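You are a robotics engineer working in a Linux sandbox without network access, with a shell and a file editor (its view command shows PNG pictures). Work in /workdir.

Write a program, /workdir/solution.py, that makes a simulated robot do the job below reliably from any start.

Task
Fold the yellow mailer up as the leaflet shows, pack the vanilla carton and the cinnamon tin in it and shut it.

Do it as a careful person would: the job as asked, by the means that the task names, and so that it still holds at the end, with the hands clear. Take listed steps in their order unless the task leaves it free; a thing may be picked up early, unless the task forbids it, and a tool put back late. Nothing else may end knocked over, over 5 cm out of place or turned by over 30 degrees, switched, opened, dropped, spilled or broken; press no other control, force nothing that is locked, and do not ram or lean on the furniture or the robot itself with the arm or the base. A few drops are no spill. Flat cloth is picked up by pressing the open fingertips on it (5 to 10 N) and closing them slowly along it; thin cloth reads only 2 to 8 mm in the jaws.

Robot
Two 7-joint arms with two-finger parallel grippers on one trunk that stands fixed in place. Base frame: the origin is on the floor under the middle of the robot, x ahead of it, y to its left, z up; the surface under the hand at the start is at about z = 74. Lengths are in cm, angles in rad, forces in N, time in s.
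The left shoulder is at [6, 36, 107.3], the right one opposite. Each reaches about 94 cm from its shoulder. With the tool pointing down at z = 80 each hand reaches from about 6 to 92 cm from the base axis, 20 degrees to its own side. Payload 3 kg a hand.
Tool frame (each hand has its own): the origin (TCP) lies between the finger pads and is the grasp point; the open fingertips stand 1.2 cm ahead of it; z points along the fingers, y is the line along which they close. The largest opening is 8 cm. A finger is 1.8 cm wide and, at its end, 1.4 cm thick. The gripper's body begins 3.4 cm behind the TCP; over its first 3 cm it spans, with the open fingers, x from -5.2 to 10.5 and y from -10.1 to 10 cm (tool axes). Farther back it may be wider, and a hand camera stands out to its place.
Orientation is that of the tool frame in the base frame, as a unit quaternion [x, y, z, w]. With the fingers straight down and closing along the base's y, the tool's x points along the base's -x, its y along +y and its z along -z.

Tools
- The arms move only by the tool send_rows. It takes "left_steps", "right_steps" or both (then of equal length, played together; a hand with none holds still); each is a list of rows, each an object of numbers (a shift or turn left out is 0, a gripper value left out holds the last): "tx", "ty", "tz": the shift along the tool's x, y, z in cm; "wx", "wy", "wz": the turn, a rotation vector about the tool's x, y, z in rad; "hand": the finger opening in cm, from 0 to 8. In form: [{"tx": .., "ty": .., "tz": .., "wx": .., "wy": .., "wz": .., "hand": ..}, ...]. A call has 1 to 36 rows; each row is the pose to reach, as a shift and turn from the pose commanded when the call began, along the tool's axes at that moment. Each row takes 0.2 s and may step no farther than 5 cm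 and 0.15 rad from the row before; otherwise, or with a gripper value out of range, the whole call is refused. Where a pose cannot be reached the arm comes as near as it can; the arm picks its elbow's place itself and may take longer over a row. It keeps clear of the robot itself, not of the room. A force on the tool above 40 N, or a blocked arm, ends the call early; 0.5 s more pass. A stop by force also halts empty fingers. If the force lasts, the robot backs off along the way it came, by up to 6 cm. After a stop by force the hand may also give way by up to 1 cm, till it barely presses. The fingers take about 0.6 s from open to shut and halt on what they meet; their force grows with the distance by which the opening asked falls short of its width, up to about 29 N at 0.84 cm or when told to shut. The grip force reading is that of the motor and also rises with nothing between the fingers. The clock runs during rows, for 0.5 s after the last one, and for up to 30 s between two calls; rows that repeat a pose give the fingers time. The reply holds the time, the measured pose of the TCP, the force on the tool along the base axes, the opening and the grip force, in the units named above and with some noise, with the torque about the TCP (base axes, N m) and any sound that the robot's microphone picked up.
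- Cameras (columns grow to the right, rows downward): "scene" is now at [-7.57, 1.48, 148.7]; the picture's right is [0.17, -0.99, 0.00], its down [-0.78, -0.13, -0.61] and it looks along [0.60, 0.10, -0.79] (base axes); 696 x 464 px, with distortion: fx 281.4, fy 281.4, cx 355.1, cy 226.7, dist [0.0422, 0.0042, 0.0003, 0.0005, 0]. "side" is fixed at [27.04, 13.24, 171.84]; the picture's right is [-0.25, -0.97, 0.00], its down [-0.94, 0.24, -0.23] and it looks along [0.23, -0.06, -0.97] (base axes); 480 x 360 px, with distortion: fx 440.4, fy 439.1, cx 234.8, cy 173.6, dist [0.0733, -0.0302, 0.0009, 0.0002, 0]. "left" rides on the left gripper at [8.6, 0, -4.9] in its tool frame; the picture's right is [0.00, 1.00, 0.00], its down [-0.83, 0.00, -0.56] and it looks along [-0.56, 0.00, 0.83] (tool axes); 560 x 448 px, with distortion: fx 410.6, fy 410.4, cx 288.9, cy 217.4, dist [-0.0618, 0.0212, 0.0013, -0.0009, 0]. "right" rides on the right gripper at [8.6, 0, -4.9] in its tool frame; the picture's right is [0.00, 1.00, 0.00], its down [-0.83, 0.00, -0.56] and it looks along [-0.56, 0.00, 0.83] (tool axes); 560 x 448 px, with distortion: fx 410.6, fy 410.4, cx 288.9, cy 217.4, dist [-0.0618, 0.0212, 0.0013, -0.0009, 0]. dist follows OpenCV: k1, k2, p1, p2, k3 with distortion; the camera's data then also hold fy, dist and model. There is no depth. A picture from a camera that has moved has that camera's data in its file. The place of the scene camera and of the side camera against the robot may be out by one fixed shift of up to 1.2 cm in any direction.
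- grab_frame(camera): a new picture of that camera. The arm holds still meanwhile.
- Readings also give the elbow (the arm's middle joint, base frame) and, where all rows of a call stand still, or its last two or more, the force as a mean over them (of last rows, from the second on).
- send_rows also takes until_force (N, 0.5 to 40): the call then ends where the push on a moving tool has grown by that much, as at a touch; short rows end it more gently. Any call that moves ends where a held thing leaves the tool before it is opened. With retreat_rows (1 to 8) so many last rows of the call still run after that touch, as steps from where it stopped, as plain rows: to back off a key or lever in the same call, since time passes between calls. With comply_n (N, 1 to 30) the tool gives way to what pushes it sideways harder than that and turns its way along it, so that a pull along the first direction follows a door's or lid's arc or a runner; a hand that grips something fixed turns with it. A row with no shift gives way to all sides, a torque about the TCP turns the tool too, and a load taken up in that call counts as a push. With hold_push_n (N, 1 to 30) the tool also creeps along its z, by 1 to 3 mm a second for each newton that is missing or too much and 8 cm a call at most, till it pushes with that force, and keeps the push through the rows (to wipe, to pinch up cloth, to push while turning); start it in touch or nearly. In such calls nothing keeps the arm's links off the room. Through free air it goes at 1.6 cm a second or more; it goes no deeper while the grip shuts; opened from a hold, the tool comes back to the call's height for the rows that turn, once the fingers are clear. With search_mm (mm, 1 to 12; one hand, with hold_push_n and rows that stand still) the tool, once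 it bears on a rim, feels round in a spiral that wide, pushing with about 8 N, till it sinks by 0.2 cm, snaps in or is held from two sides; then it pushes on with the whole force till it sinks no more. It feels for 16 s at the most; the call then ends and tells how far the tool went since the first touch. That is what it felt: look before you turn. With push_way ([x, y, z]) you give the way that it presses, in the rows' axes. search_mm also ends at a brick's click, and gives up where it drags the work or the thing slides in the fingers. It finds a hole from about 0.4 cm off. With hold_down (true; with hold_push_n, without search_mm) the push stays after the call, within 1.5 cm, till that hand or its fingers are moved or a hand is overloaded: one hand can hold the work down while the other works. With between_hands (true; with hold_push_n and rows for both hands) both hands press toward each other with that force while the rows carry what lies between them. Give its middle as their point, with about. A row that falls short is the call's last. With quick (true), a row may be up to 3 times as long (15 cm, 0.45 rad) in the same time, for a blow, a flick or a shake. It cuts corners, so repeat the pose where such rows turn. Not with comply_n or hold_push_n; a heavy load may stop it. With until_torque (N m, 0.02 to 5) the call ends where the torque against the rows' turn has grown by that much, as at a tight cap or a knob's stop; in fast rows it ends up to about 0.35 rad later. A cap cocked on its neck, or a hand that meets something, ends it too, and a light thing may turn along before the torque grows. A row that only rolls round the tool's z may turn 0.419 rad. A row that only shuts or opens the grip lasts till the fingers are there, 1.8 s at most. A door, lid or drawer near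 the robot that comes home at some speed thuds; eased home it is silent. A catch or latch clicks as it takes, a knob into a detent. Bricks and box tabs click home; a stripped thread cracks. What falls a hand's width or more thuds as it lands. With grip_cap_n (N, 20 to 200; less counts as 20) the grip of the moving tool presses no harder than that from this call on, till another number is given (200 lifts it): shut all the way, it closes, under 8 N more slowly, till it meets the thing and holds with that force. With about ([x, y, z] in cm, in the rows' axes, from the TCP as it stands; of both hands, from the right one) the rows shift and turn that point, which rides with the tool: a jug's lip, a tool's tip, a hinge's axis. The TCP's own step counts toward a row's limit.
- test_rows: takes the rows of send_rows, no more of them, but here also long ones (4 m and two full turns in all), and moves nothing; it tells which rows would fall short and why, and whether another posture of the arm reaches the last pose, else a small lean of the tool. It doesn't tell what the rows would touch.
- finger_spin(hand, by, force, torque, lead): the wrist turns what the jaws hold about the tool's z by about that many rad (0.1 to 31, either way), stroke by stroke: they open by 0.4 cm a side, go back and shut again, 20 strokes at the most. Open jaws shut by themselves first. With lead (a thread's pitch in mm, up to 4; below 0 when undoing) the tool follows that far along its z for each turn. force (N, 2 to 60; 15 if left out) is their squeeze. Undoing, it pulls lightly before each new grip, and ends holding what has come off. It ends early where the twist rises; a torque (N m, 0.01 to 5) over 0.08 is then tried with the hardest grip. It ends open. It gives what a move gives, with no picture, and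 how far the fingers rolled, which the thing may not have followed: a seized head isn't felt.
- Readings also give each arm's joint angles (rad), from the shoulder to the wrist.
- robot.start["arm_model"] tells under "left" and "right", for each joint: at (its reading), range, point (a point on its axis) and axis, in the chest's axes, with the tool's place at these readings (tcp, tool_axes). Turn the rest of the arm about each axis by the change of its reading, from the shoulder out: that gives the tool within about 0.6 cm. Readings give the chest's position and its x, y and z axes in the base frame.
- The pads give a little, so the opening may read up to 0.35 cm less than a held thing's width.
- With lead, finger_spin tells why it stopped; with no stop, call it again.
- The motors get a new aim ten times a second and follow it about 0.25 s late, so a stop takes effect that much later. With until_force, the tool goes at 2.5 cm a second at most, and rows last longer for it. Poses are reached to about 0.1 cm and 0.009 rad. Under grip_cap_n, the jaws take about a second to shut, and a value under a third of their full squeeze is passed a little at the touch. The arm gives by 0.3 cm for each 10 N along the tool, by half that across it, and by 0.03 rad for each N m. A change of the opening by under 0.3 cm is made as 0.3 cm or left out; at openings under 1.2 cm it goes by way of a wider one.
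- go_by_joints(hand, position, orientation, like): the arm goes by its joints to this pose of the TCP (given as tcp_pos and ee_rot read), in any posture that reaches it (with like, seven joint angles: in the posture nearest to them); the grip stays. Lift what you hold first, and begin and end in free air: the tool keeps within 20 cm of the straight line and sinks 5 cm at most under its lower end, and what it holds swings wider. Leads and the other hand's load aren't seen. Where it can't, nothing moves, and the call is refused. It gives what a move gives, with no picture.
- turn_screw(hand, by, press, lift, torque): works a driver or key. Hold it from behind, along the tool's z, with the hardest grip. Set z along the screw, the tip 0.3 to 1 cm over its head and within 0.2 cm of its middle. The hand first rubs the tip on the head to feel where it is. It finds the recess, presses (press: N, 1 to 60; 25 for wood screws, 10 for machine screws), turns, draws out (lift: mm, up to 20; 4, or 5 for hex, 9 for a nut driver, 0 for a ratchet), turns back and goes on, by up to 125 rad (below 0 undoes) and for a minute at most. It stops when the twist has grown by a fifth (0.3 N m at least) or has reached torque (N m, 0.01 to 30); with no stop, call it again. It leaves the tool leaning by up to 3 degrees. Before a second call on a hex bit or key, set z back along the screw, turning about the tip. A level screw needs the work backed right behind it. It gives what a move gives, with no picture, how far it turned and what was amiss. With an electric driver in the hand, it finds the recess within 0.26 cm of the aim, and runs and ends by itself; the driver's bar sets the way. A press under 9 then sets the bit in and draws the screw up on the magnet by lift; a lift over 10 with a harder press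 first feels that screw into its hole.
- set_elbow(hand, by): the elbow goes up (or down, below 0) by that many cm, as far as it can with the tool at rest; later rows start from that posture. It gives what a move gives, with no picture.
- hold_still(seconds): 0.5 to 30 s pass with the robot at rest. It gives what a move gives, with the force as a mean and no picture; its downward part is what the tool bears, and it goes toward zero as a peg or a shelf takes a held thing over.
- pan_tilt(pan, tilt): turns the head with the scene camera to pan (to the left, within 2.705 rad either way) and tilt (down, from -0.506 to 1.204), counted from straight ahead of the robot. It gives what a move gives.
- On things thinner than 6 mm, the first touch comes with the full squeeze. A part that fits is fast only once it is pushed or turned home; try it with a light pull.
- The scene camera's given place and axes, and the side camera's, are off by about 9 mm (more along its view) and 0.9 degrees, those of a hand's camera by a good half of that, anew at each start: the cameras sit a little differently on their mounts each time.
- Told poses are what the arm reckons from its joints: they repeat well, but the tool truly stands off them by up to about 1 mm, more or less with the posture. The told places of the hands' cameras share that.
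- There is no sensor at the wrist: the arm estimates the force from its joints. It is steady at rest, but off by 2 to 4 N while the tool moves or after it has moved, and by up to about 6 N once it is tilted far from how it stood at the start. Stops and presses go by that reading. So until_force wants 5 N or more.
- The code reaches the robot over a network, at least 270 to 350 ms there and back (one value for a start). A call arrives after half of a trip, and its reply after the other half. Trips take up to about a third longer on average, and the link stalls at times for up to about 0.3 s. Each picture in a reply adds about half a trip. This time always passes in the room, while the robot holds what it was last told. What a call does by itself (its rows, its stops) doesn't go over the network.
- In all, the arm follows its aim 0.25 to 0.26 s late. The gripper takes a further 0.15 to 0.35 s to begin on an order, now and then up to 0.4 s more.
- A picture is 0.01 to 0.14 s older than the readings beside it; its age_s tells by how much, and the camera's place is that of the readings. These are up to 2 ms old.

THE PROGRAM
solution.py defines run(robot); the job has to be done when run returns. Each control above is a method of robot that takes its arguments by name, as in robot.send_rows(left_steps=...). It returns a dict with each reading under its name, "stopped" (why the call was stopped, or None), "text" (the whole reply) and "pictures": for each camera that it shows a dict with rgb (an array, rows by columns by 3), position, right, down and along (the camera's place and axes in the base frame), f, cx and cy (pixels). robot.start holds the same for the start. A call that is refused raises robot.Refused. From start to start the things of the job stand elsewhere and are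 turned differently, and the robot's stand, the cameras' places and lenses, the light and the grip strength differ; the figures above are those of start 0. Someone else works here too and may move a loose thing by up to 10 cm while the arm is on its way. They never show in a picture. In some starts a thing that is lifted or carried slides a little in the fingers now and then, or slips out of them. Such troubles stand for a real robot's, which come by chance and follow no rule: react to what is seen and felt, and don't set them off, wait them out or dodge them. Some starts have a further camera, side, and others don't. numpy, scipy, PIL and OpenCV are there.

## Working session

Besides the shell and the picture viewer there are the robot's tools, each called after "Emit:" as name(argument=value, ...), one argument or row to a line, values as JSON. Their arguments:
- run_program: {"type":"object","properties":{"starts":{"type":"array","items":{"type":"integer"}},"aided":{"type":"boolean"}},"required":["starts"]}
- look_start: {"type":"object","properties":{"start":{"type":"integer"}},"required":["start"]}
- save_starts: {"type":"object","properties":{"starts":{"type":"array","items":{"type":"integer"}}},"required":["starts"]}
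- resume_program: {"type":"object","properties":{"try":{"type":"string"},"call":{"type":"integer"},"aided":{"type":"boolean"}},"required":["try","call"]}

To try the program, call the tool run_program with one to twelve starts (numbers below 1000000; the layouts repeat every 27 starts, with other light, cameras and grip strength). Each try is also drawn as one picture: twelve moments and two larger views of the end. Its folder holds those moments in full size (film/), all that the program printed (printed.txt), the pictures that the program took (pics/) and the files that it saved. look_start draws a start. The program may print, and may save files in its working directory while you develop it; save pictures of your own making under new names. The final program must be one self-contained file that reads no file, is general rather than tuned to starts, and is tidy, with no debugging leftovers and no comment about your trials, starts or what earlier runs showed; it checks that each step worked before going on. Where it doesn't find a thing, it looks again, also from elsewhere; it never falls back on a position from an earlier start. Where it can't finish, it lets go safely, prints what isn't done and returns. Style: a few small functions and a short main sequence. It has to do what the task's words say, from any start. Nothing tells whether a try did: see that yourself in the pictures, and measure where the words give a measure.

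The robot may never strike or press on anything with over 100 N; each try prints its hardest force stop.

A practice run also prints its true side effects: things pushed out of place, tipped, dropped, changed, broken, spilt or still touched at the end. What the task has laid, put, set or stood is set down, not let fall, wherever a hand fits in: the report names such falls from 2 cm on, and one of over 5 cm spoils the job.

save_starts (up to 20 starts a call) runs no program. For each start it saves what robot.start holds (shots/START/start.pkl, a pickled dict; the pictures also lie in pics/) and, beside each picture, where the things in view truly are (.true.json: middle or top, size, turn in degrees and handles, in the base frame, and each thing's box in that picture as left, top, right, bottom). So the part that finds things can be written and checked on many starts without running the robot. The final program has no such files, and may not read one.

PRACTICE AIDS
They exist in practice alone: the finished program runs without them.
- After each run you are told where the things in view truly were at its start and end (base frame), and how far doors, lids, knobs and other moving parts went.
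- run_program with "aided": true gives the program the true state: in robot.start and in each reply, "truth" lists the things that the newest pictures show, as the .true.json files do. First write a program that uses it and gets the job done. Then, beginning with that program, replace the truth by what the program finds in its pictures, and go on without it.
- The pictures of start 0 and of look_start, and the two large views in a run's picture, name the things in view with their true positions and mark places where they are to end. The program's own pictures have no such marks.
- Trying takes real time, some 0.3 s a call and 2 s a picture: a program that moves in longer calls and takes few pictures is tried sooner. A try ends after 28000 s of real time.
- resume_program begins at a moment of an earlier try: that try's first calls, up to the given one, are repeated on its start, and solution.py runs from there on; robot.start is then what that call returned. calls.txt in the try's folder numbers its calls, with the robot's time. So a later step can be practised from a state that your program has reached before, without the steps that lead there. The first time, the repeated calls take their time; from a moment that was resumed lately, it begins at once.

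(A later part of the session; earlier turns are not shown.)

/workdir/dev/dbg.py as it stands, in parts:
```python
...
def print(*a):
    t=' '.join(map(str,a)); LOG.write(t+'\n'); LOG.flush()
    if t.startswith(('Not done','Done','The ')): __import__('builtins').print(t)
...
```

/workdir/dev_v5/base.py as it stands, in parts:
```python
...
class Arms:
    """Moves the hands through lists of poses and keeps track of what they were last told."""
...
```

```bash
cd /workdir && cat dev/mk.sh dev/lg.sh dev/f.sh; echo ----; cat dev/fin.py; echo ----; cat dev/dbg.py; echo ---; cat dev/main.py; ls runs/102_start13511/pics | head -50; ls runs/102_start13511/film
```

```text
cd /workdir; for f in base see fold prep main dbg; do cat dev/$f.py; printf '\n\n'; done > solution.py; [ -n "$1" ] && cat $1 >> solution.py; python3 -m py_compile solution.py
sed -E 's/; the commanded.*//; s/stopped in //; s/\(the readings.*//; s/ [0-9.]+ -?[0-9.]+ 7[0-9.]+ y-?[0-9]+ t0//' | cut -c1-${1:-130}
sed -e "s/'[fb]w': [0-9]*,//g" -e "s/'[lr][fb]e': [0-9]*,//g" -e "s/'[lr][oi]w': [0-9]*,\?//g" -e "s/'[lr]wt': [0-9]*,//g" -e "s/'//g" -e "s/left right//"| tr -s ' ' | paste - - | cut -c1-260
----
import re
out=[]
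for f in 'base see fold prep main'.split():
    t=open(f'/workdir/dev/{f}.py').read().rstrip('\n')
    lines=[l for l in t.split('\n') if not l.endswith('# DEV')]
    out.append('\n'.join(re.sub(r"; (DBG|SHOT|SAVE)\(.*$",'',l) for l in lines))
t='\n\n\n'.join(out)+'\n'
assert not re.search(r'DBG|SHOT|SAVE|DEV|ARMS|truth|pickle|open\(',t)
open('/workdir/solution.py','w').write(t); compile(t,'s','exec')
for i,l in enumerate(t.split('\n')):
    if len(l)>120: print(i+1,len(l),l.strip()[:70])
for n in set(re.findall(r'\b[A-Za-z_]\w+\b',t)):
    if len(re.findall(r'\b'+n+r'\b',t))==1 and re.search(r'(def |class |^|, )'+n+r'\b(\(|:| =|,.* = )',t,re.M) and (n.isupper() or 'def '+n in t): print('unused',n)
print(t.count('\n'),'lines')
----
import pickle
ARMS=None; POS={}; LAST={}; LOG=open('log.txt','w'); NCALL=[0]
SKIP=set('tuck0 tuck3 shut2 shut3 shut5 shut7 135 under 100 90 air ear0 ear1 ear3 behind slant wing0 wing2 shut0 open 45 caged tipped both left ear2 wing4 wide around off wings ear'.split())
def print(*a):
    t=' '.join(map(str,a)); LOG.write(t+'\n'); LOG.flush()
    if t.startswith(('Not done','Done','The ')): __import__('builtins').print(t)
NEAR={}
def FINE():
    T=ARMS.robot.start.get('truth',[]); T=T if isinstance(T,list) else T['things']
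    return any(t['name']=='grater housing' and t['centre'][1]>-35 for t in T)
def SAVE(name,x): pickle.dump(x.__dict__ if hasattr(x,'__dict__') else x,open(name+'.pkl','wb'))
def DBG(tag,want=None):
    q=ARMS.reply
    if (tag in SKIP and not FINE()) or 'truth' not in ARMS.robot.start: return
    r=ARMS.robot.grab_frame(camera='side' if 'side' in CAMS else 'scene'); T=r['truth']; T=T if isinstance(T,list) else T['things']
    m=[t for t in T if t['name']=='yellow mailer']; a={''.join(w[0] for w in t['name'].split()[2:]):t['now'] for t in T if 'now' in t and 'mailer' in t['name']}
    a={k:v for k,v in sorted(a.items()) if abs(v-LAST.get(k,0))>(0.6 if k in ('bw','fw','rwt','lwt') and v>65 else 3)}; LAST.update(a); ch=' '.join(f'{k}={v if k in ("bw","fw") else round(v)}' for k,v in a.items())
    f=lambda h:'%s %s'%(','.join('%d'%round(v) for v in q[h+'_contact_force']),q[h+'_gripper_width'])
    if m and want is not None: p='err %.2f %.2f yaw %.1f'%(*want.into(m[0]['centre'])[:2],wrap(m[0]['yaw']-want.yaw))
    else: p='%.1f %.1f %.1f y%.0f t%.0f'%(*m[0]['centre'],m[0]['yaw'],m[0]['tilt']) if m else ''
    it=''
    for t in T:
        if t['name'] in ('grater housing','shredding drum','yellow dish','grater base','grater column'):
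            k=(*t['centre'],t['yaw'])
            if NEAR.setdefault(t['name'],k)!=k: it+=' NUDGE %s %s'%(t['name'],k); NEAR[t['name']]=k
    for t in T:
        if t['name'] not in ('yellow mailer',) and 'centre' in t and 'now' not in t:
            c=np.array(t['centre'])
            if t['name'] in POS and np.linalg.norm(c-POS[t['name']])>0.8: it+=' [%s %.1f %.1f %.1f y%.0f t%.0f]'%(t['name'][:7],*c,t['yaw'],t.get('tilt',0))
            if t['name'] not in POS or np.linalg.norm(c-POS[t['name']])>0.8: POS[t['name']]=c
    print('%.0f'%q['t'],tag,p,ch,'L',f('left'),'R',f('right'),it)
def SHOT(name,cam):
    if 'truth' not in ARMS.robot.start: return
    r=ARMS.robot.grab_frame(camera=cam); p=r['pictures'][cam]; p['truth']=r.get('truth'); pickle.dump(p,open(name+'.pkl','wb'))
def ANG(tag,*keys):
    a={}
    for cam in CAMS_ORDER():
        T=ARMS.robot.grab_frame(camera=cam)['truth']; T=T if isinstance(T,list) else T['things']
        a.update({''.join(w[0] for w in t['name'].split()[2:]):t['now'] for t in T if 'now' in t and 'mailer' in t['name']})
        if all(k in a for k in keys): break
    f=lambda h:'%s %s'%(','.join('%d'%round(v) for v in ARMS.read(h,'contact_force')),ARMS.read(h,'gripper_width'))
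    print(tag,*[f'{k}={a.get(k)}' for k in keys],'L',f(LEFT),'R',f(RIGHT))
def CAMS_ORDER(): return [c for c in ('side','scene') if c in CAMS or c=='scene']
def BEGIN(robot,side=True):
    global ARMS,CAMS; ARMS=Arms(robot); CAMS=['side']*side; robot.start.setdefault('truth',[]); return ARMS,Eyes(robot)
def TABLE(run):
    t=Table.__new__(Table); t.__dict__.update(pickle.load(open(f'/workdir/runs/{run}/table.pkl','rb'))); return t
NPIC=[0]
def KEEP(views,near,eyes):
    T=[]
    if 'truth' in ARMS.robot.start:
        for cam in CAMS_ORDER():
            t=ARMS.robot.grab_frame(camera=cam)['truth']; T+=t if isinstance(t,list) else t['things']
    NPIC[0]+=1; pickle.dump(dict(views=[(v.picture,v.error) for v in views],near=(near.origin,near.axes),truth=T),open('lie%d.pkl'%NPIC[0],'wb'))
---
# ---------------------------------------------------------------- Taking the mailer anew after a slip

def regain(arms, eyes, near, side, hold):
    """Lets go of a mailer that has slipped, finds it and pinches its front wall anew; returns how it lies.

    While the left hand holds it, the front wall still springs back; later a side wall keeps that upright."""
    slack = SLANT if side == LEFT else 90
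    if arms.pinches(side) and arms.aim[side][0][2] < TABLE_Z + 8:
        eased = dict(hold, angle=slack, lean=hold.get("lean", 0) - 15)
        arms.move({side: [wall_pose(near.shifted((0, 0, 0.7)), side, **eased)]}, step=1, until_force=15); DBG('eased', near)
    let_go(arms, near, side); DBG('lost', near)
    if side == LEFT:
        lie = find_lie(arms, eyes, near)
        arms.swing(LEFT, wall_pose(lie.box.shifted((8, 0, 22)), LEFT), EDGE_POSTURE)
    else:
        lie = Lie(find_box(arms, eyes, near), 90, 0)
    lie = lie._replace(angle=max(lie.angle, slack))
    take_hold(arms, lie.box, side, dict(hold, angle=lie.angle, floor=lie.floor))
    return lie


def despite_slips(arms, eyes, side, hold, place, step, lie=None):
    """Does a step that lifts the mailer and ends at `place`, and begins it again whenever the mailer slips."""
    for _ in range(4):
        if step(lie):
            return
        lie = regain(arms, eyes, place, side, hold)
    raise GiveUp("the mailer keeps slipping in the jaws")


def tip(arms, eyes, box, side, hold):
    """Gets this side's outer wall off the table while the other side's hand holds the mailer."""
    def step(lie):
        return (not lie or set_down(arms, -side, hold, lie, box)) and tip_outer_wall(arms, box, side, hold)
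    despite_slips(arms, eyes, -side, hold, box, step)


# ---------------------------------------------------------------- Packing

FORWARD = 0.9  # items are gripped this far in front of their middle, so that the hand passes the lid's wing


def carry(arms, side, hold, place):
    arms.move({side: [wall_pose(place, side, **hold)]}, step=1.5)


def move_box(arms, side, box, place):
    hold = dict(x=5.5, lean=20, r=3)
    take_hold(arms, box, side, hold)
    carry(arms, side, hold, place)
    let_go(arms, place, side)


def fetch_back(arms, eyes, table, box, item):
    """Draws the box aside from an item that lies close to it, lays the item away, and puts the box back."""
    aside = box.shifted((-14 * item.side, 0, 0))
    move_box(arms, -item.side, box, aside)
    stow(arms, eyes, table, item, [box], aside); DBG('fetched')
    move_box(arms, -item.side, find_box(arms, eyes, aside), box)
    return find_box(arms, eyes, box)


def take_up(arms, eyes, table, box, item):
    """Grips the item as packing needs it, after laying it anew if it lies awkwardly; returns the grip's frame."""
    for _ in range(6):
        frame, _, plain = choose_grip(table, item, find_item(arms, eyes, table, item, box))
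        frame = frame.shifted((0, -FORWARD, 0))
        p, r, _ = item_pose(frame)
        if room(box, np.vstack([HAND_CORNERS, HAND_CORNERS / 2]) @ r.T + p, 12.8) < 1.2:
            arms.rest(item.side)
            box = fetch_back(arms, eyes, table, box, item)
        elif not plain:
            stow(arms, eyes, table, item, [box], box)
        elif pick(arms, item, frame):
            return frame
        else:
            release(arms, item)
    raise GiveUp(f"the {item.name} could not be picked up")


def put_in(arms, box, item, frame):
    """Carries the held item low round the lid's wing and over the side wall; tells whether it was set down inside."""
    side = item.side

    def at(x, lift, tilt=0):
        return item_pose(box.shifted((x * side, 0.3 - FORWARD, CARD)), lift, tilt=-tilt * side)
    x, y, _ = box.into(frame.origin)
    wide = box.shifted((side * max(side * x, 24.5), y, 0))
    arms.move({side: [item_pose(frame, 2), item_pose(Frame(wide.origin, frame.axes), 2), item_pose(wide, 2),
                      at(24.5, 1.7), at(13.5, 7.5), at(3.1, 7.5, 6), at(3.1, 2.8, 6)]})
    if holds(arms, item):
        arms.move({side: [at(3.1, 0.45, 6)]}, step=0.4, until_force=10); DBG('lowered')
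    set_down = holds(arms, item) and arms.pose(side)[0][2] < at(3.1, 1.3)[0][2]
    arms.grip(side, arms.read(side, "gripper_width") + 1, grip_cap_n=200)
    arms.move({side: [at(3.1, 8, 6), at(24, 14)]})
    arms.rest(side); DBG('packed')
    return set_down


def pack(arms, eyes, table, box, item):
    """Goes on until the item lies in the box; returns where the box stands."""
    for _ in range(4):
        frame = take_up(arms, eyes, table, box, item)
        box = find_box(arms, eyes, box)
        set_down = put_in(arms, box, item, frame)
        box = find_box(arms, eyes, box)
        if set_down:
            return box
        if seen_inside(eyes.look(), box, item):
            print(f"The {item.name} slipped out of the jaws and fell into the box.")
            return box
        box = fetch_back(arms, eyes, table, box, item)
    raise GiveUp(f"the {item.name} could not be packed")


# ---------------------------------------------------------------- The job

def work_place(table, space):
    """A place for the box at which the table is clear for this far to its right."""
    y = max(-2, table.right + space)
    return Frame.flat(min(max(table.front + 11, 50), depth(table, 20) - 24.5), y, TABLE_Z, min(y - 88, -85))


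def fold_long_walls(arms, eyes, table, place):
    """Raises the front and back walls; the left hand ends holding the mailer by its front wall at `place`."""
    for _ in range(3):
        blank = bring_to_edge(arms, eyes, table)
        if take_front_wall(arms, eyes, blank):
            break
    require(arms.pinches(LEFT), "the front wall could not be lifted")
    despite_slips(arms, eyes, LEFT, {}, blank, lambda lie: roll_back_wall(arms, lie, blank), Lie(blank, SLANT, 0))
    despite_slips(arms, eyes, LEFT, {}, place, lambda lie: set_down(arms, LEFT, {}, lie, place), Lie(blank, *ON_LID))


def fold_right_side(arms, eyes, place, middle):
    """Folds the right ears in and locks the right wall over them; the left back ear is needed to hold the back wall."""
    carry(arms, LEFT, {}, place)
    fold_ears(arms, place, RIGHT, "front", "back"); DBG('ears', place)
    carry(arms, LEFT, {}, middle)
    tip(arms, eyes, middle, RIGHT, {})
    hold = dict(lean=20)
    hand_over(arms, middle, RIGHT, hold)
    arms.move({RIGHT: [wall_pose(middle, RIGHT, a, **hold) for a in sweep(90, 60)]})
    fold_ears(arms, middle, LEFT, "back")
    arms.move({RIGHT: [wall_pose(middle, RIGHT, a, **hold) for a in sweep(60, 85)]}); DBG('ear', middle)
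    hold = dict(angle=85, x=7.4, r=1.4, lean=8)
    hand_over(arms, middle, LEFT, hold)
    carry(arms, LEFT, hold, place)
    trap_back_wall(arms, place, RIGHT, hold)
    raise_outer_wall(arms, place, RIGHT)
    roll_inner_wall(arms, place, RIGHT)
    hold = dict(hold, angle=90)
    arms.move({LEFT: [wall_pose(place, LEFT, **hold)]}, step=0.2)
    carry(arms, LEFT, hold, middle)


def fold_left_side(arms, eyes, middle, place):
    """Folds the last ear in, locks the left wall, and leaves the open box standing at `place`."""
    hold = dict(lean=20, x=5.5)
    hand_over(arms, middle, RIGHT, hold)
    fold_ears(arms, middle, LEFT, "front")
    tip(arms, eyes, middle, LEFT, hold)
    raise_outer_wall(arms, middle, LEFT)
    roll_inner_wall(arms, middle, LEFT)
    carry(arms, RIGHT, hold, place)
    let_go(arms, place, RIGHT); DBG('tray', place); SHOT('tray', 'scene')


def fold(arms, eyes, table):
    """Folds the mailer into an open box, and returns where that stands."""
    middle, wide, place = (work_place(table, space) for space in (0, 43, 39))
    fold_long_walls(arms, eyes, table, middle)
    fold_right_side(arms, eyes, wide, middle)
    fold_left_side(arms, eyes, middle, place)
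    return place


def shut(arms, eyes, box, place):
    """Creases the lid's wings and tuck flap while the other hand holds the box in its place, and shuts the lid."""
    SHOT('packed', 'scene')  # DEV
    for side, hold in ((RIGHT, dict(x=5, lean=28, r=3.1)), (LEFT, dict(x=4, lean=-12, r=3))):
        take_hold(arms, box, side, hold)
        carry(arms, side, hold, place)
        crease_wing(arms, place, -side)
        if side == RIGHT:
            crease_tuck(arms, place, LEFT)
        let_go(arms, place, side); SHOT('wing%d' % side, 'scene')
        box = find_box(arms, eyes, place)
    shut_lid(arms, box, LEFT)
    arms.rest(LEFT, RIGHT); DBG('end'); SHOT('end', 'scene')
    require(any(looks_shut(view, box) for view in views_of(arms, eyes, box.origin)), "the lid is not seen to be shut")


def stand_clear(arms):
    """Sets down whatever is held, opens both hands and lifts them off the work."""
    for side in NAME:
        width = arms.read(side, "gripper_width")
        if arms.read(side, "gripper_force") > 5 and width > 0.15:
            arms.shift(side, (0, 0, TABLE_Z + GRIP_HEIGHT + TIP - arms.aim[side][0][2]), step=0.1, until_force=8)
        arms.grip(side, min(width + 1.5, 8), grip_cap_n=200)
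        p, r = arms.aim[side]
        if p[2] < TABLE_Z + 21:
            arms.move({side: [(p - 6 * r[:, 2] + (0, 0, up), r, None) for up in (0, 12)]}, step=1, until_force=15)


def run(robot):
    arms, eyes = Arms(robot), Eyes(robot)
    global ARMS, CAMS; ARMS = arms; CAMS = list(robot.start['pictures'])  # DEV
    left_to_do = ["fold the mailer", "pack the vanilla carton", "pack the cinnamon tin", "shut the mailer"]
    try:
        arms.rest(LEFT, RIGHT)
        table = survey(arms, eyes); SAVE('table', table); SAVE('errors', eyes.errors); SAVE('level', arms.level)
        box = place = fold(arms, eyes, table)
        left_to_do.pop(0)
        for item in (CARTON, TIN):
            box = pack(arms, eyes, table, box, item)
            left_to_do.pop(0)
        shut(arms, eyes, box, place)
        print("Done: the mailer is folded, packed and shut.")
    except (GiveUp, robot.Refused) as reason:
        print(f"Not done: {', '.join(left_to_do)} ({reason}).")
        with suppress(GiveUp, robot.Refused):
            stand_clear(arms)
000_left.json
000_left.png
000_right.json
000_right.png
000_scene.json
000_scene.png
000_side.json
000_side.png
005_scene.json
005_scene.png
007_left.json
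007_left.png
010_left.json
010_left.png
012_left.json
012_left.png
023_right.json
023_right.png
026_right.json
026_right.png
028_right.json
028_right.png
037_scene.json
037_scene.png
039_right.json
039_right.png
043_scene.json
043_scene.png
045_left.json
045_left.png
049_scene.json
049_scene.png
054_scene.json
054_scene.png
066_scene.json
066_scene.png
067_scene.json
067_scene.png
068_scene.json
068_scene.png
073_scene.json
073_scene.png
083_scene.json
083_scene.png
084_scene.json
084_scene.png
085_scene.json
085_scene.png
090_scene.json
090_scene.png
00_0s.png
01_82s.png
02_168s.png
03_235s.png
04_279s.png
05_334s.png
06_401s.png
07_502s.png
08_632s.png
09_728s.png
10_821s.png
11_911s.png
```

```bash
cd /workdir && sed -n '/^def item_guesses/,$p' dev/prep.py
```

```text
def item_guesses(view, table, item):
    """Likely places of the item on the clear part of the table, within reach of the hand that takes it."""
    across = (-14, table.left - 2) if item.side == LEFT else (table.right + 1, 14)
    low, high = np.array([(table.front + 1, table.front + 48), across]).T
    return [place for place in search_item(view, item, low, high) if place[0] < table.back(place[1])]


def room(box, places, half_width=9.0):
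    """How far the nearest of these places lies outside the folded box."""
    outside = np.abs(box.into(places)[..., :2]) - (half_width, 5.6)
    return np.linalg.norm(outside.clip(0), axis=-1).min()


def close_views(arms, eyes, table, item, box):
    """Looks closely at likely patches, picked from the head's view and then from the hand's."""
    last = eyes.seen.get(item)
    for across in (None, 20, 0):
        if across is None:
            view = eyes.look()
        else:
            view = look_from(arms, eyes, item.side, (table.front + 20, -across * item.side), 0, 50)
        guesses = [guess for guess in item_guesses(view, table, item) if not box or room(box, guess) > 1]
        for guess in sorted(guesses, key=lambda p: last is None or np.linalg.norm(p - last) > 3)[:4]:
            distance = 40 if box and room(box, guess) < 16 else 25
            for azimuth in (0, 60):
                yield look_from(arms, eyes, item.side, guess, azimuth, distance), guess
        arms.rest(item.side)


def find_item(arms, eyes, table, item, box=None):
    """The first patch that shows the item's shape, colour and print, or else the best one without print."""
    best, found = 0.5, None
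    for view, guess in close_views(arms, eyes, table, item, box):
        score, printed, place = match_item(view, item, guess)
        if score > (0.42 if printed else best) and (not box or room(box, place.origin) > 1):
            best, found = score, place
            if printed:
                break
    require(found, f"the {item.name} was not found")
    eyes.seen[item] = found.origin
    return found


def item_pose(place, lift=0.0, grip=None, tilt=0.0, lean=0.0):
    """Grip across an item that lies at `place` with its length along that frame's y."""
    tips = np.array([0, -0.5, GRIP_HEIGHT + lift])
    place = place.turned(tips, (0, 1, 0), tilt).turned(tips, (1, 0, 0), lean)
    return place.pose(RIGHT, tips, camera=(0, -1, 0), grip=grip)


def choose_grip(table, item, place):
    """The best grip that keeps the hand off the things around: its frame, its lean, and whether it suits packing."""
    grips = []
    for spin, twist, lean in product((0, 180, 90, 270)[:4 if item is TIN else 2], (0, -20, 20), (0, -28)):
        frame = place.turned(np.zeros(3), (0, 0, 1), spin + twist)
        pose = item_pose(frame, lean=lean)
        if -65 < outward(item.side, pose) < 150 and not (spin % 180 and twist):
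            cost = abs(twist) + abs(lean) + spin % 180 + abs(outward(item.side, pose) - 35) / 50
            grips.append((cost + 100 * max(0.5 - clearance(table, pose), 0), frame, lean, not (lean or spin % 180)))
    return min(grips, key=lambda grip: grip[0])[1:]


def holds(arms, item):
    return ITEM_HEIGHT - 0.4 < arms.read(item.side, "gripper_width") < item.size[1] + 0.8


def pick(arms, item, frame, lean=0.0):
    """Grips the item lightly; tells whether it is in the jaws."""
    arms.move({item.side: [item_pose(frame, 13, 8, lean=lean), item_pose(frame, 1.6, lean=lean)]})
    if arms.move({item.side: [item_pose(frame, lean=lean)]}, step=0.4, until_force=8):
        return False
    arms.grip(item.side, 0, grip_cap_n=20)
    print('   pick', item.name, frame.yaw.round(), lean, arms.read(item.side, 'gripper_width'))  # DEV
    return holds(arms, item)


def release(arms, item):
    arms.grip(item.side, 8, grip_cap_n=200)
    arms.shift(item.side, (0, 0, 12))
    arms.rest(item.side)


def gap(blanks, places):
    """The distance from each place to the nearest of the blank's positions."""
    outline = cv2.convexHull(np.float32(OUTLINE)) if len(blanks) > 1 else np.float32(OUTLINE)
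    return np.min([[-cv2.pointPolygonTest(outline, tuple(point[:2]), True) for point in blank.into(places)]
                   for blank in blanks], 0)


def stowing_place(table, item):
    """Where the item is out of the way while the mailer is folded."""
    y = np.clip(lane(table) - 25 * item.side, table.right + 11.5, table.left - 5)
    return np.array([min(table.front + 33, table.back(y) - 5.5), y, TABLE_Z])


def choose_spot(eyes, table, item, path, yaws, lean):
    """The free place nearest to the item's stowing place where the hand has room."""
    home = stowing_place(table, item)
    places = home + [(x, y, 0) for x in range(-28, 8, 2) for y in range(-22, 23, 2)]
    x, y, _ = places.T
    places = places[(x > table.front + 4) & (x < np.minimum(table.back(y) - 5, 80 + lean / 3)) & (y < table.left - 3)]
    costs = np.linalg.norm(places - home, axis=1) + 30 * (6.5 - gap(path, places)).clip(0)
    for other in eyes.seen.keys() - {item}:
        costs += 30 * (13 - np.linalg.norm(places - eyes.seen[other], axis=1)).clip(0)
    spots = [(cost + yaw_cost, Frame.flat(*place, yaw))
             for cost, place in zip(costs, places) for yaw_cost, yaw in enumerate(yaws)]
    return min(spots, key=lambda spot: spot[0] - 50 * min(clearance(table, item_pose(spot[1], lean=lean)), 0))[1]


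def stow(arms, eyes, table, item, path, box=None):
    """Lays an item toward the back of the table, beside the lane and off the blank's path."""
    for _ in range(4):
        frame, lean, _ = choose_grip(table, item, find_item(arms, eyes, table, item, box))
        spot = choose_spot(eyes, table, item, path, (-90, frame.yaw) if lean else (-90,), lean)
        done = pick(arms, item, frame, lean)
        if done:
            inward = min(frame.origin[0], spot.origin[0]), max(frame.origin[1], spot.origin[1]), TABLE_Z
            way = [frame, Frame(inward, frame.axes), Frame(inward, spot.axes), spot]
            arms.move({item.side: [item_pose(place, 2.5, lean=lean) for place in way]})
            arms.move({item.side: [item_pose(spot, 0.05, lean=lean)]}, step=0.4, until_force=8)
            done = holds(arms, item)
        release(arms, item)
        if done:
            eyes.seen[item] = spot.origin
            return
    raise GiveUp(f"the {item.name} could not be moved out of the way")


def where_is(arms, eyes, table, item):
    """The item's place as last seen, if the head's view still shows it there; else it is sought anew."""
    last = eyes.seen.get(item)
    if last is None or not any(np.linalg.norm(p - last) < 2.5 for p in item_guesses(eyes.look(), table, item)):
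        find_item(arms, eyes, table, item)
        arms.rest(item.side)
    return eyes.seen[item]


def depth(table, width):
    """How far back the table is clear within this distance of the lane."""
    return table.back(lane(table) + np.arange(-width, width)).min()


def blank_path(table, blank, goal):
    """Frames that take the blank to where it has room to turn, turn it, and take it to its goal."""
    start, end = (np.r_[frame.out(HUB)[:2], wrap(frame.yaw + 90)] for frame in (blank, goal))
    middle = np.clip(depth(table, 15) - 26, table.front + 12, max(table.front + 12, 47)), lane(table)
    stops = [start, end] if abs(start[2]) < 25 else [start, np.r_[middle, start[2]], np.r_[middle, 0], end]
    path = [blank]
    for a, b in zip(stops, stops[1:]):
        for t in sweep(0, 1, 1 / max(1, np.linalg.norm((b - a) / (1.5, 1.5, 4)))):
            x, y, yaw = a + t * (b - a)
            path.append(Frame.flat(x, y, TABLE_Z, yaw - 90).shifted(-HUB))
    return path


def corner_pose(blank, flap, corner, camera, play=0.15, z=0.15):
    """Closed fingertips in a hollow corner of the blank's outline."""
    x, y = CORNERS[corner]
    half = (0.9, FINGER) if camera[0] else (FINGER, 0.9)
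    return blank.pose(flap, (x + half[0] + play, y + np.sign(y) * (half[1] + play), z), camera=camera, grip=0)


def choose_corners(table, path):
    """The two opposite corners, one for each hand, with which the hands can follow the path farthest."""
    def follow(side, corner):
        poses = list(takewhile(lambda pose: -30 < outward(side, pose) < 165 and clearance(table, pose) > 0,
                               (corner_pose(blank, *corner) for blank in path)))
        return len(poses) - sum(abs(outward(side, pose) - 60) for pose in poses) / (200 * len(path)), corner, poses
    cameras, choices = ((1, 0, 0), (-1, 0, 0), (0, 1, 0), (0, -1, 0)), []
    for far, flap, side, slant in product(("rear", "wing"), NAME, NAME, (1.1, 2.0)):
        best = {hand: max((follow(hand, (*corner, camera)) for camera in cameras), key=lambda way: way[0])
                for hand, corner in ((side, (flap, far)), (-side, (-flap, "front")))}
        apart = [left[0] - right[0] for left, right in zip(best[LEFT][2], best[RIGHT][2])]
        count = len(list(takewhile(lambda d: abs(d[0]) < slant * d[1], apart)))
        easy = not any(cramped(hand, pose) for hand, way in best.items() for pose in way[2][:count])
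        corners = {hand: way[1] for hand, way in best.items()}
        choices.append((count > 3 or count == len(path), easy, -slant, count, corners))
    *_, count, corners = max(choices, key=lambda choice: choice[:-1])
    return corners, path[:count]


def slide_blank(arms, eyes, table, path):
    """Cages the blank between two fingertips and guides it along as much of the path as they can."""
    corners, path = choose_corners(table, path)
    require(len(path) > 1, "the flat mailer lies where the hands cannot turn it")
    print('   slide', corners, len(path))  # DEV

    def way(*stations):
        return {side: [corner_pose(blank, *corner, *how) for blank, *how in stations]
                for side, corner in corners.items()}
    for side, (above,) in way((path[0], 1.2, 13)).items():
        arms.move({side: [(rest_pose(side)[0], *above[1:]), above]}, step=4.5)
    arms.move(way((path[0], 1.2, 0.8)))
    if still_there(eyes, path[0]):
        with suppress(GiveUp):  # a blocked slide ends where it is, and the caller plans the next one from there
            arms.move(way((path[0], 1.2)), step=0.2)
            arms.move(way((path[0],)), step=0.5); DBG('caged')
            arms.move(way(*[(blank,) for blank in path])); DBG('slid', path[-1])
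            arms.move(way((path[-1], 0.8), (path[-1], 1.2, 1.5)), step=0.5)
    arms.move({side: [(p + (0, 0, 11), r, None), (rest_pose(side)[0], r, None)]
               for side, (p, r) in arms.aim.items()}, step=4.5)
    arms.rest(LEFT, RIGHT)


def bring_to_edge(arms, eyes, table):
    """Clears the items away and lays the blank so that its front wall overhangs the table's edge."""
    goal = Frame.flat(max(table.front + HALF_DEPTH, 36), lane(table), TABLE_Z, -90)
    for _ in range(14):
        places = {item: where_is(arms, eyes, table, item) for item in (TIN, CARTON)}
        blank = find_blank(arms, eyes, table); DBG('blank', blank)
        there = blank.near(goal, 0.8, 2.5)
        path = [blank] if there else blank_path(table, blank, goal)
        in_way = [item for item, place in places.items() if gap(path, [place])[0] < np.hypot(*item.size) / 2 + 0.5
                  or there and np.linalg.norm(place - stowing_place(table, item)) > 3]
        if in_way:
            stow(arms, eyes, table, in_way[0], path)
        elif there:
            return blank
        else:
            slide_blank(arms, eyes, table, path)
    raise GiveUp("the flat mailer could not be brought to the table's edge")
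```

```bash
cd /workdir && diff <(cat dev/base.py) dev_v5/base.py; diff dev/prep.py dev_v5/prep.py; diff dev/fold.py dev_v5/fold.py; diff dev/main.py dev_v5/main.py; grep -n "DBG\|DEV" dev/base.py; ls runs/101_start13500; head -30 runs/101_start13500/log.txt; diff <(sed -n '/^def KEEP/,$p' runs/101_start13500/solution.py) /dev/null | head -40
```

```text
142:        if self.reply["stopped"] or "out of reach" in self.reply["text"]: print('  !', self.reply['t'], [self.reply[h + '_joint angles'] for h in NAME.values()] if 'body' in self.reply['text'] else '', [l[:150] for l in self.reply['text'].split('\n') if 'stopped' in l or 'reach' in l])  # DEV
143:        [print('  ~', self.reply['t'], l[:150]) for l in self.reply['text'].split('\n') if re.search('click|sound|thud|crack|heard', l)]  # DEV
189:        print('touch', side, round(error, 2))  # DEV
calls.txt
errors.pkl
film
film.png
level.pkl
log.txt
pics
printed.txt
solution.py
table.pkl
touch -1 0.02
touch 1 -0.04
calibration 0.82
   item cinnamon tin 0.8 0.46 0.047 [ 52.08 -21.15  74.  ] 92.0
   item vanilla carton 0.52 0.04 0.001 [51.78 36.29 74.  ] 174.0
   item vanilla carton 0.64 0.16 0.046 [51.65 36.29 74.  ] 174.0
   blank share 0.98
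   item cinnamon tin 0.8 0.46 0.046 [ 52.08 -21.13  74.  ] 92.0
   pick cinnamon tin 2.0 -28 6.16
   blank share 0.98
   slide {-1: (-1, 'rear', (1, 0, 0)), 1: (1, 'front', (0, -1, 0))} 23
   still [ 0.02 -0.05] 0.0 0.65
   blank share 0.97
   item vanilla carton 0.53 0.04 0.001 [51.78 36.42 74.  ] 172.0
   item vanilla carton 0.62 0.16 0.045 [51.65 36.34 74.  ] 174.0
   pick vanilla carton 174.0 0 0.0
   item vanilla carton 0.55 0.05 0.004 [43.15 40.16 74.  ] 168.0
   item vanilla carton 0.65 0.15 0.037 [43.15 40.53 74.  ] 170.0
   pick vanilla carton 170.0 0 2.89
   blank share 0.96
   still [-0.01  0.  ] 0.1 0.45
   land True [ 0.5 -0.5  2.5] [-0.03  0.02  0.05]
   land True [ 0.  -1.8  1.2] [ 0.06 -0.03  0.04]
  ! 416.3  ['stopped in row 3 (right hand): the held thing left the tool; the commanded pose is now the measured one']
  ~ 424.8 heard: click, click
   land True [-0.1  3.   1.6] [0.03 0.08 0.  ]
  ! 516.9  ['stopped in row 2 (left hand): the held thing left the tool; the commanded pose is now the measured one']
  ~ 525.6 heard: click, click
   item vanilla carton 0.51 0.1 0.036 [61.68 28.12 74.  ] 92.0
   pick vanilla carton -88.0 0.0 2.89
1,19d0
< def KEEP(views,near,eyes):
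<     T=[]
<     if 'truth' in ARMS.robot.start:
<         for cam in CAMS_ORDER():
<             t=ARMS.robot.grab_frame(camera=cam)['truth']; T+=t if isinstance(t,list) else t['things']
<     NPIC[0]+=1; pickle.dump(dict(views=[(v.picture,v.error) for v in views],near=(near.origin,near.axes),truth=T),open('lie%d.pkl'%NPIC[0],'wb'))
< 
< 
< # where do force stops happen
< import sys
< _send=Arms._send
< def send(self,ways,options):
<     r=_send(self,ways,options)
<     if 'passed its limit' in self.reply['text']:
<         f=sys._getframe(1); n=[]
<         while f and f.f_code.co_name!='run': n.append('%s:%d'%(f.f_code.co_name,f.f_lineno)); f=f.f_back
<         print('FORCE',n,self.reply['text'][:900].replace('\n',' | '))
<     return r
< Arms._send=send
```

View /workdir/runs/102_start13511/film/02_168s.png

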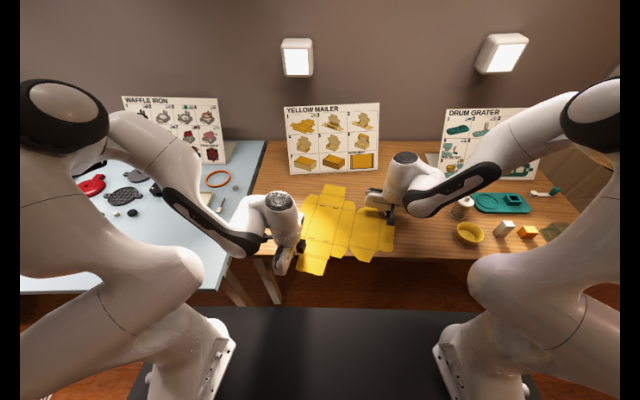

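```bash
cd /workdir && cat > dev/y1.py <<'EOF'
import sys
_send=Arms._send
def send(self,ways,options):
    want={s:w[-1][0].round(2).tolist() for s,w in ways.items()}; n=max(map(len,ways.values()))
    r=_send(self,ways,options); q=self.reply
    f=sys._getframe(1); nm=[]
    while f and f.f_code.co_name!='run': nm.append('%s:%d'%(f.f_code.co_name,f.f_lineno)); f=f.f_back
    print('S',q['t'],[x for x in nm if not x.startswith('move')][:1],n,'want',want,'L',q['left_tcp_pos'],q['left_contact_force'],'R',q['right_tcp_pos'],q['right_contact_force'],'level',[round(v[2],2) for v in self.level.values()])
    if q['stopped']: print('   STOP',q['text'][:1500].replace('\n',' | '))
    return r
Arms._send=send
_slide=slide_blank; NS=[0]
def slide_blank(*a):
    _slide(*a); NS[0]+=1
    if NS[0]>=4: raise SystemExit
_run=run
def run(robot):
    try: _run(robot)
    except SystemExit: pass
EOF
sh dev/mk.sh dev/y1.py && echo ok
```

```text
ok
```

Emit:
run_program(
  starts=[13511],
)

```text
start 13511: the program ran to its end; ended at 186 s after 93 calls; force stops 8, the hardest at 61 N; side effects: none; picture: runs/103_start13511/film.png
truly, at the start (base frame, cm): yellow mailer middle [59.2, -2.3, 74.1], turned 111.0 degrees; vanilla carton middle [58.9, 25.7, 74.8], turned 122.0 degrees; yellow mailer inside top [58.8, -2.4, 74.3], turned 111.0 degrees; cinnamon tin middle [66.8, -27.8, 74.8], turned 32.0 degrees; yellow mailer left lid wing middle [47.2, -17.4, 74.1], turned to 0.0 degrees (shut 90.0, open 0.0); yellow mailer left back ear middle [55.4, -15.4, 74.1], turned to 0.0 degrees (shut 90.0, open 0.0); yellow mailer left wall top middle [64.5, -16.4, 74.1], turned to 0.0 degrees (shut 90.0, open 0.0); yellow mailer left outer wall middle [63.4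, -13.3, 74.1], turned to -0.0 degrees (shut 90.0, open 0.0); yellow mailer lid middle [43.7, -8.1, 74.1], turned to -0.0 degrees (shut 90.0, open 0.0); yellow mailer left inner wall middle [65.7, -19.4, 74.1], turned to 0.0 degrees (shut 90.0, open 0.0); yellow mailer back wall middle [51.4, -5.2, 74.1], turned to -0.0 degrees (shut 90.0, open 0.0); yellow mailer tuck flap middle [36.4, -10.9, 74.1], turned to -0.0 degrees (shut 90.0, open 0.0); yellow mailer right front ear middle [63.1, 10.8, 74.1], turned to -0.0 degrees (shut 90.0, open 0.0); yellow mailer right inner wall middle [52.8, 14.8, 74.1], turned to 0.0 degrees (shut 90.0, open 0.0); yellow mailer right wall top middle [53.9, 11.8, 74.1], turned to 0.0 degrees (shut 90.0, open 0.0); heat dial middle [65.5, 43.5, 74.8], turned -90.0 degrees
truly, at the end (base frame, cm): yellow mailer middle [47.8, 3.6, 74.2], turned 168.0 degrees; vanilla carton middle [58.9, 25.7, 74.8], turned 122.0 degrees; yellow mailer inside top [47.8, 3.2, 74.3], turned 168.0 degrees; cinnamon tin middle [66.8, -27.8, 74.8], turned 32.0 degrees; grater housing middle [62.5, -49.0, 79.0], turned -90.0 degrees; shredding drum middle [52.5, -49.5, 79.5], turned -90.0 degrees; heat dial middle [65.5, 43.5, 74.8], turned -90.0 degrees; hinge pin middle [55.7, 46.5, 74.8], turned -90.0 degrees; drip tray middle [56.7, 56.0, 75.0], turned -90.0 degrees; overflow ring middle [72.0, 53.5, 74.5], turned -90.0 degrees; yellow dish middle [42.0, -49.0, 76.1], turned -90.0 degrees; grater column middle [43.5, -61.0, 77.7], turned -90.0 degrees; yellow mailer left lid wing middle [53.9, -14.7, 74.2], turned to 0.0 degrees (shut 90.0, open 0.0); yellow mailer tuck flap middle [42.7, -20.2, 74.2], turned to 0.0 degrees (shut 90.0, open 0.0); grater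 base middle [58.5, -68.0, 76.0], turned -90.0 degrees; yellow mailer front wall middle [49.6, 11.7, 74.2], turned to 0.0 degrees (shut 90.0, open 0.0)
truly, parts that move: yellow mailer left lid wing turns from 90 (shut) to 0 (open) degrees: 0 at the start, 0 to 0 on the way, 0 at the end; yellow mailer left back ear turns from 90 (shut) to 0 (open) degrees: 0 at the start, 0 to 0 on the way, 0 at the end; yellow mailer left wall top turns from 90 (shut) to 0 (open) degrees: 0 at the start, 0 to 0 on the way, 0 at the end; yellow mailer left outer wall turns from 90 (shut) to 0 (open) degrees: -0 at the start, -0 to -0 on the way, -0 at the end; yellow mailer lid turns from 90 (shut) to 0 (open) degrees: -0 at the start, -0 to -0 on the way, 0 at the end; yellow mailer left inner wall turns from 90 (shut) to 0 (open) degrees: 0 at the start, 0 to 0 on the way, -0 at the end; yellow mailer back wall turns from 90 (shut) to 0 (open) degrees: -0 at the start, -0 to -0 on the way, -0 at the end; yellow mailer tuck flap turns from 90 (shut) to 0 (open) degrees: -0 at the start, -0 to -0 on the way, 0 at the end
```

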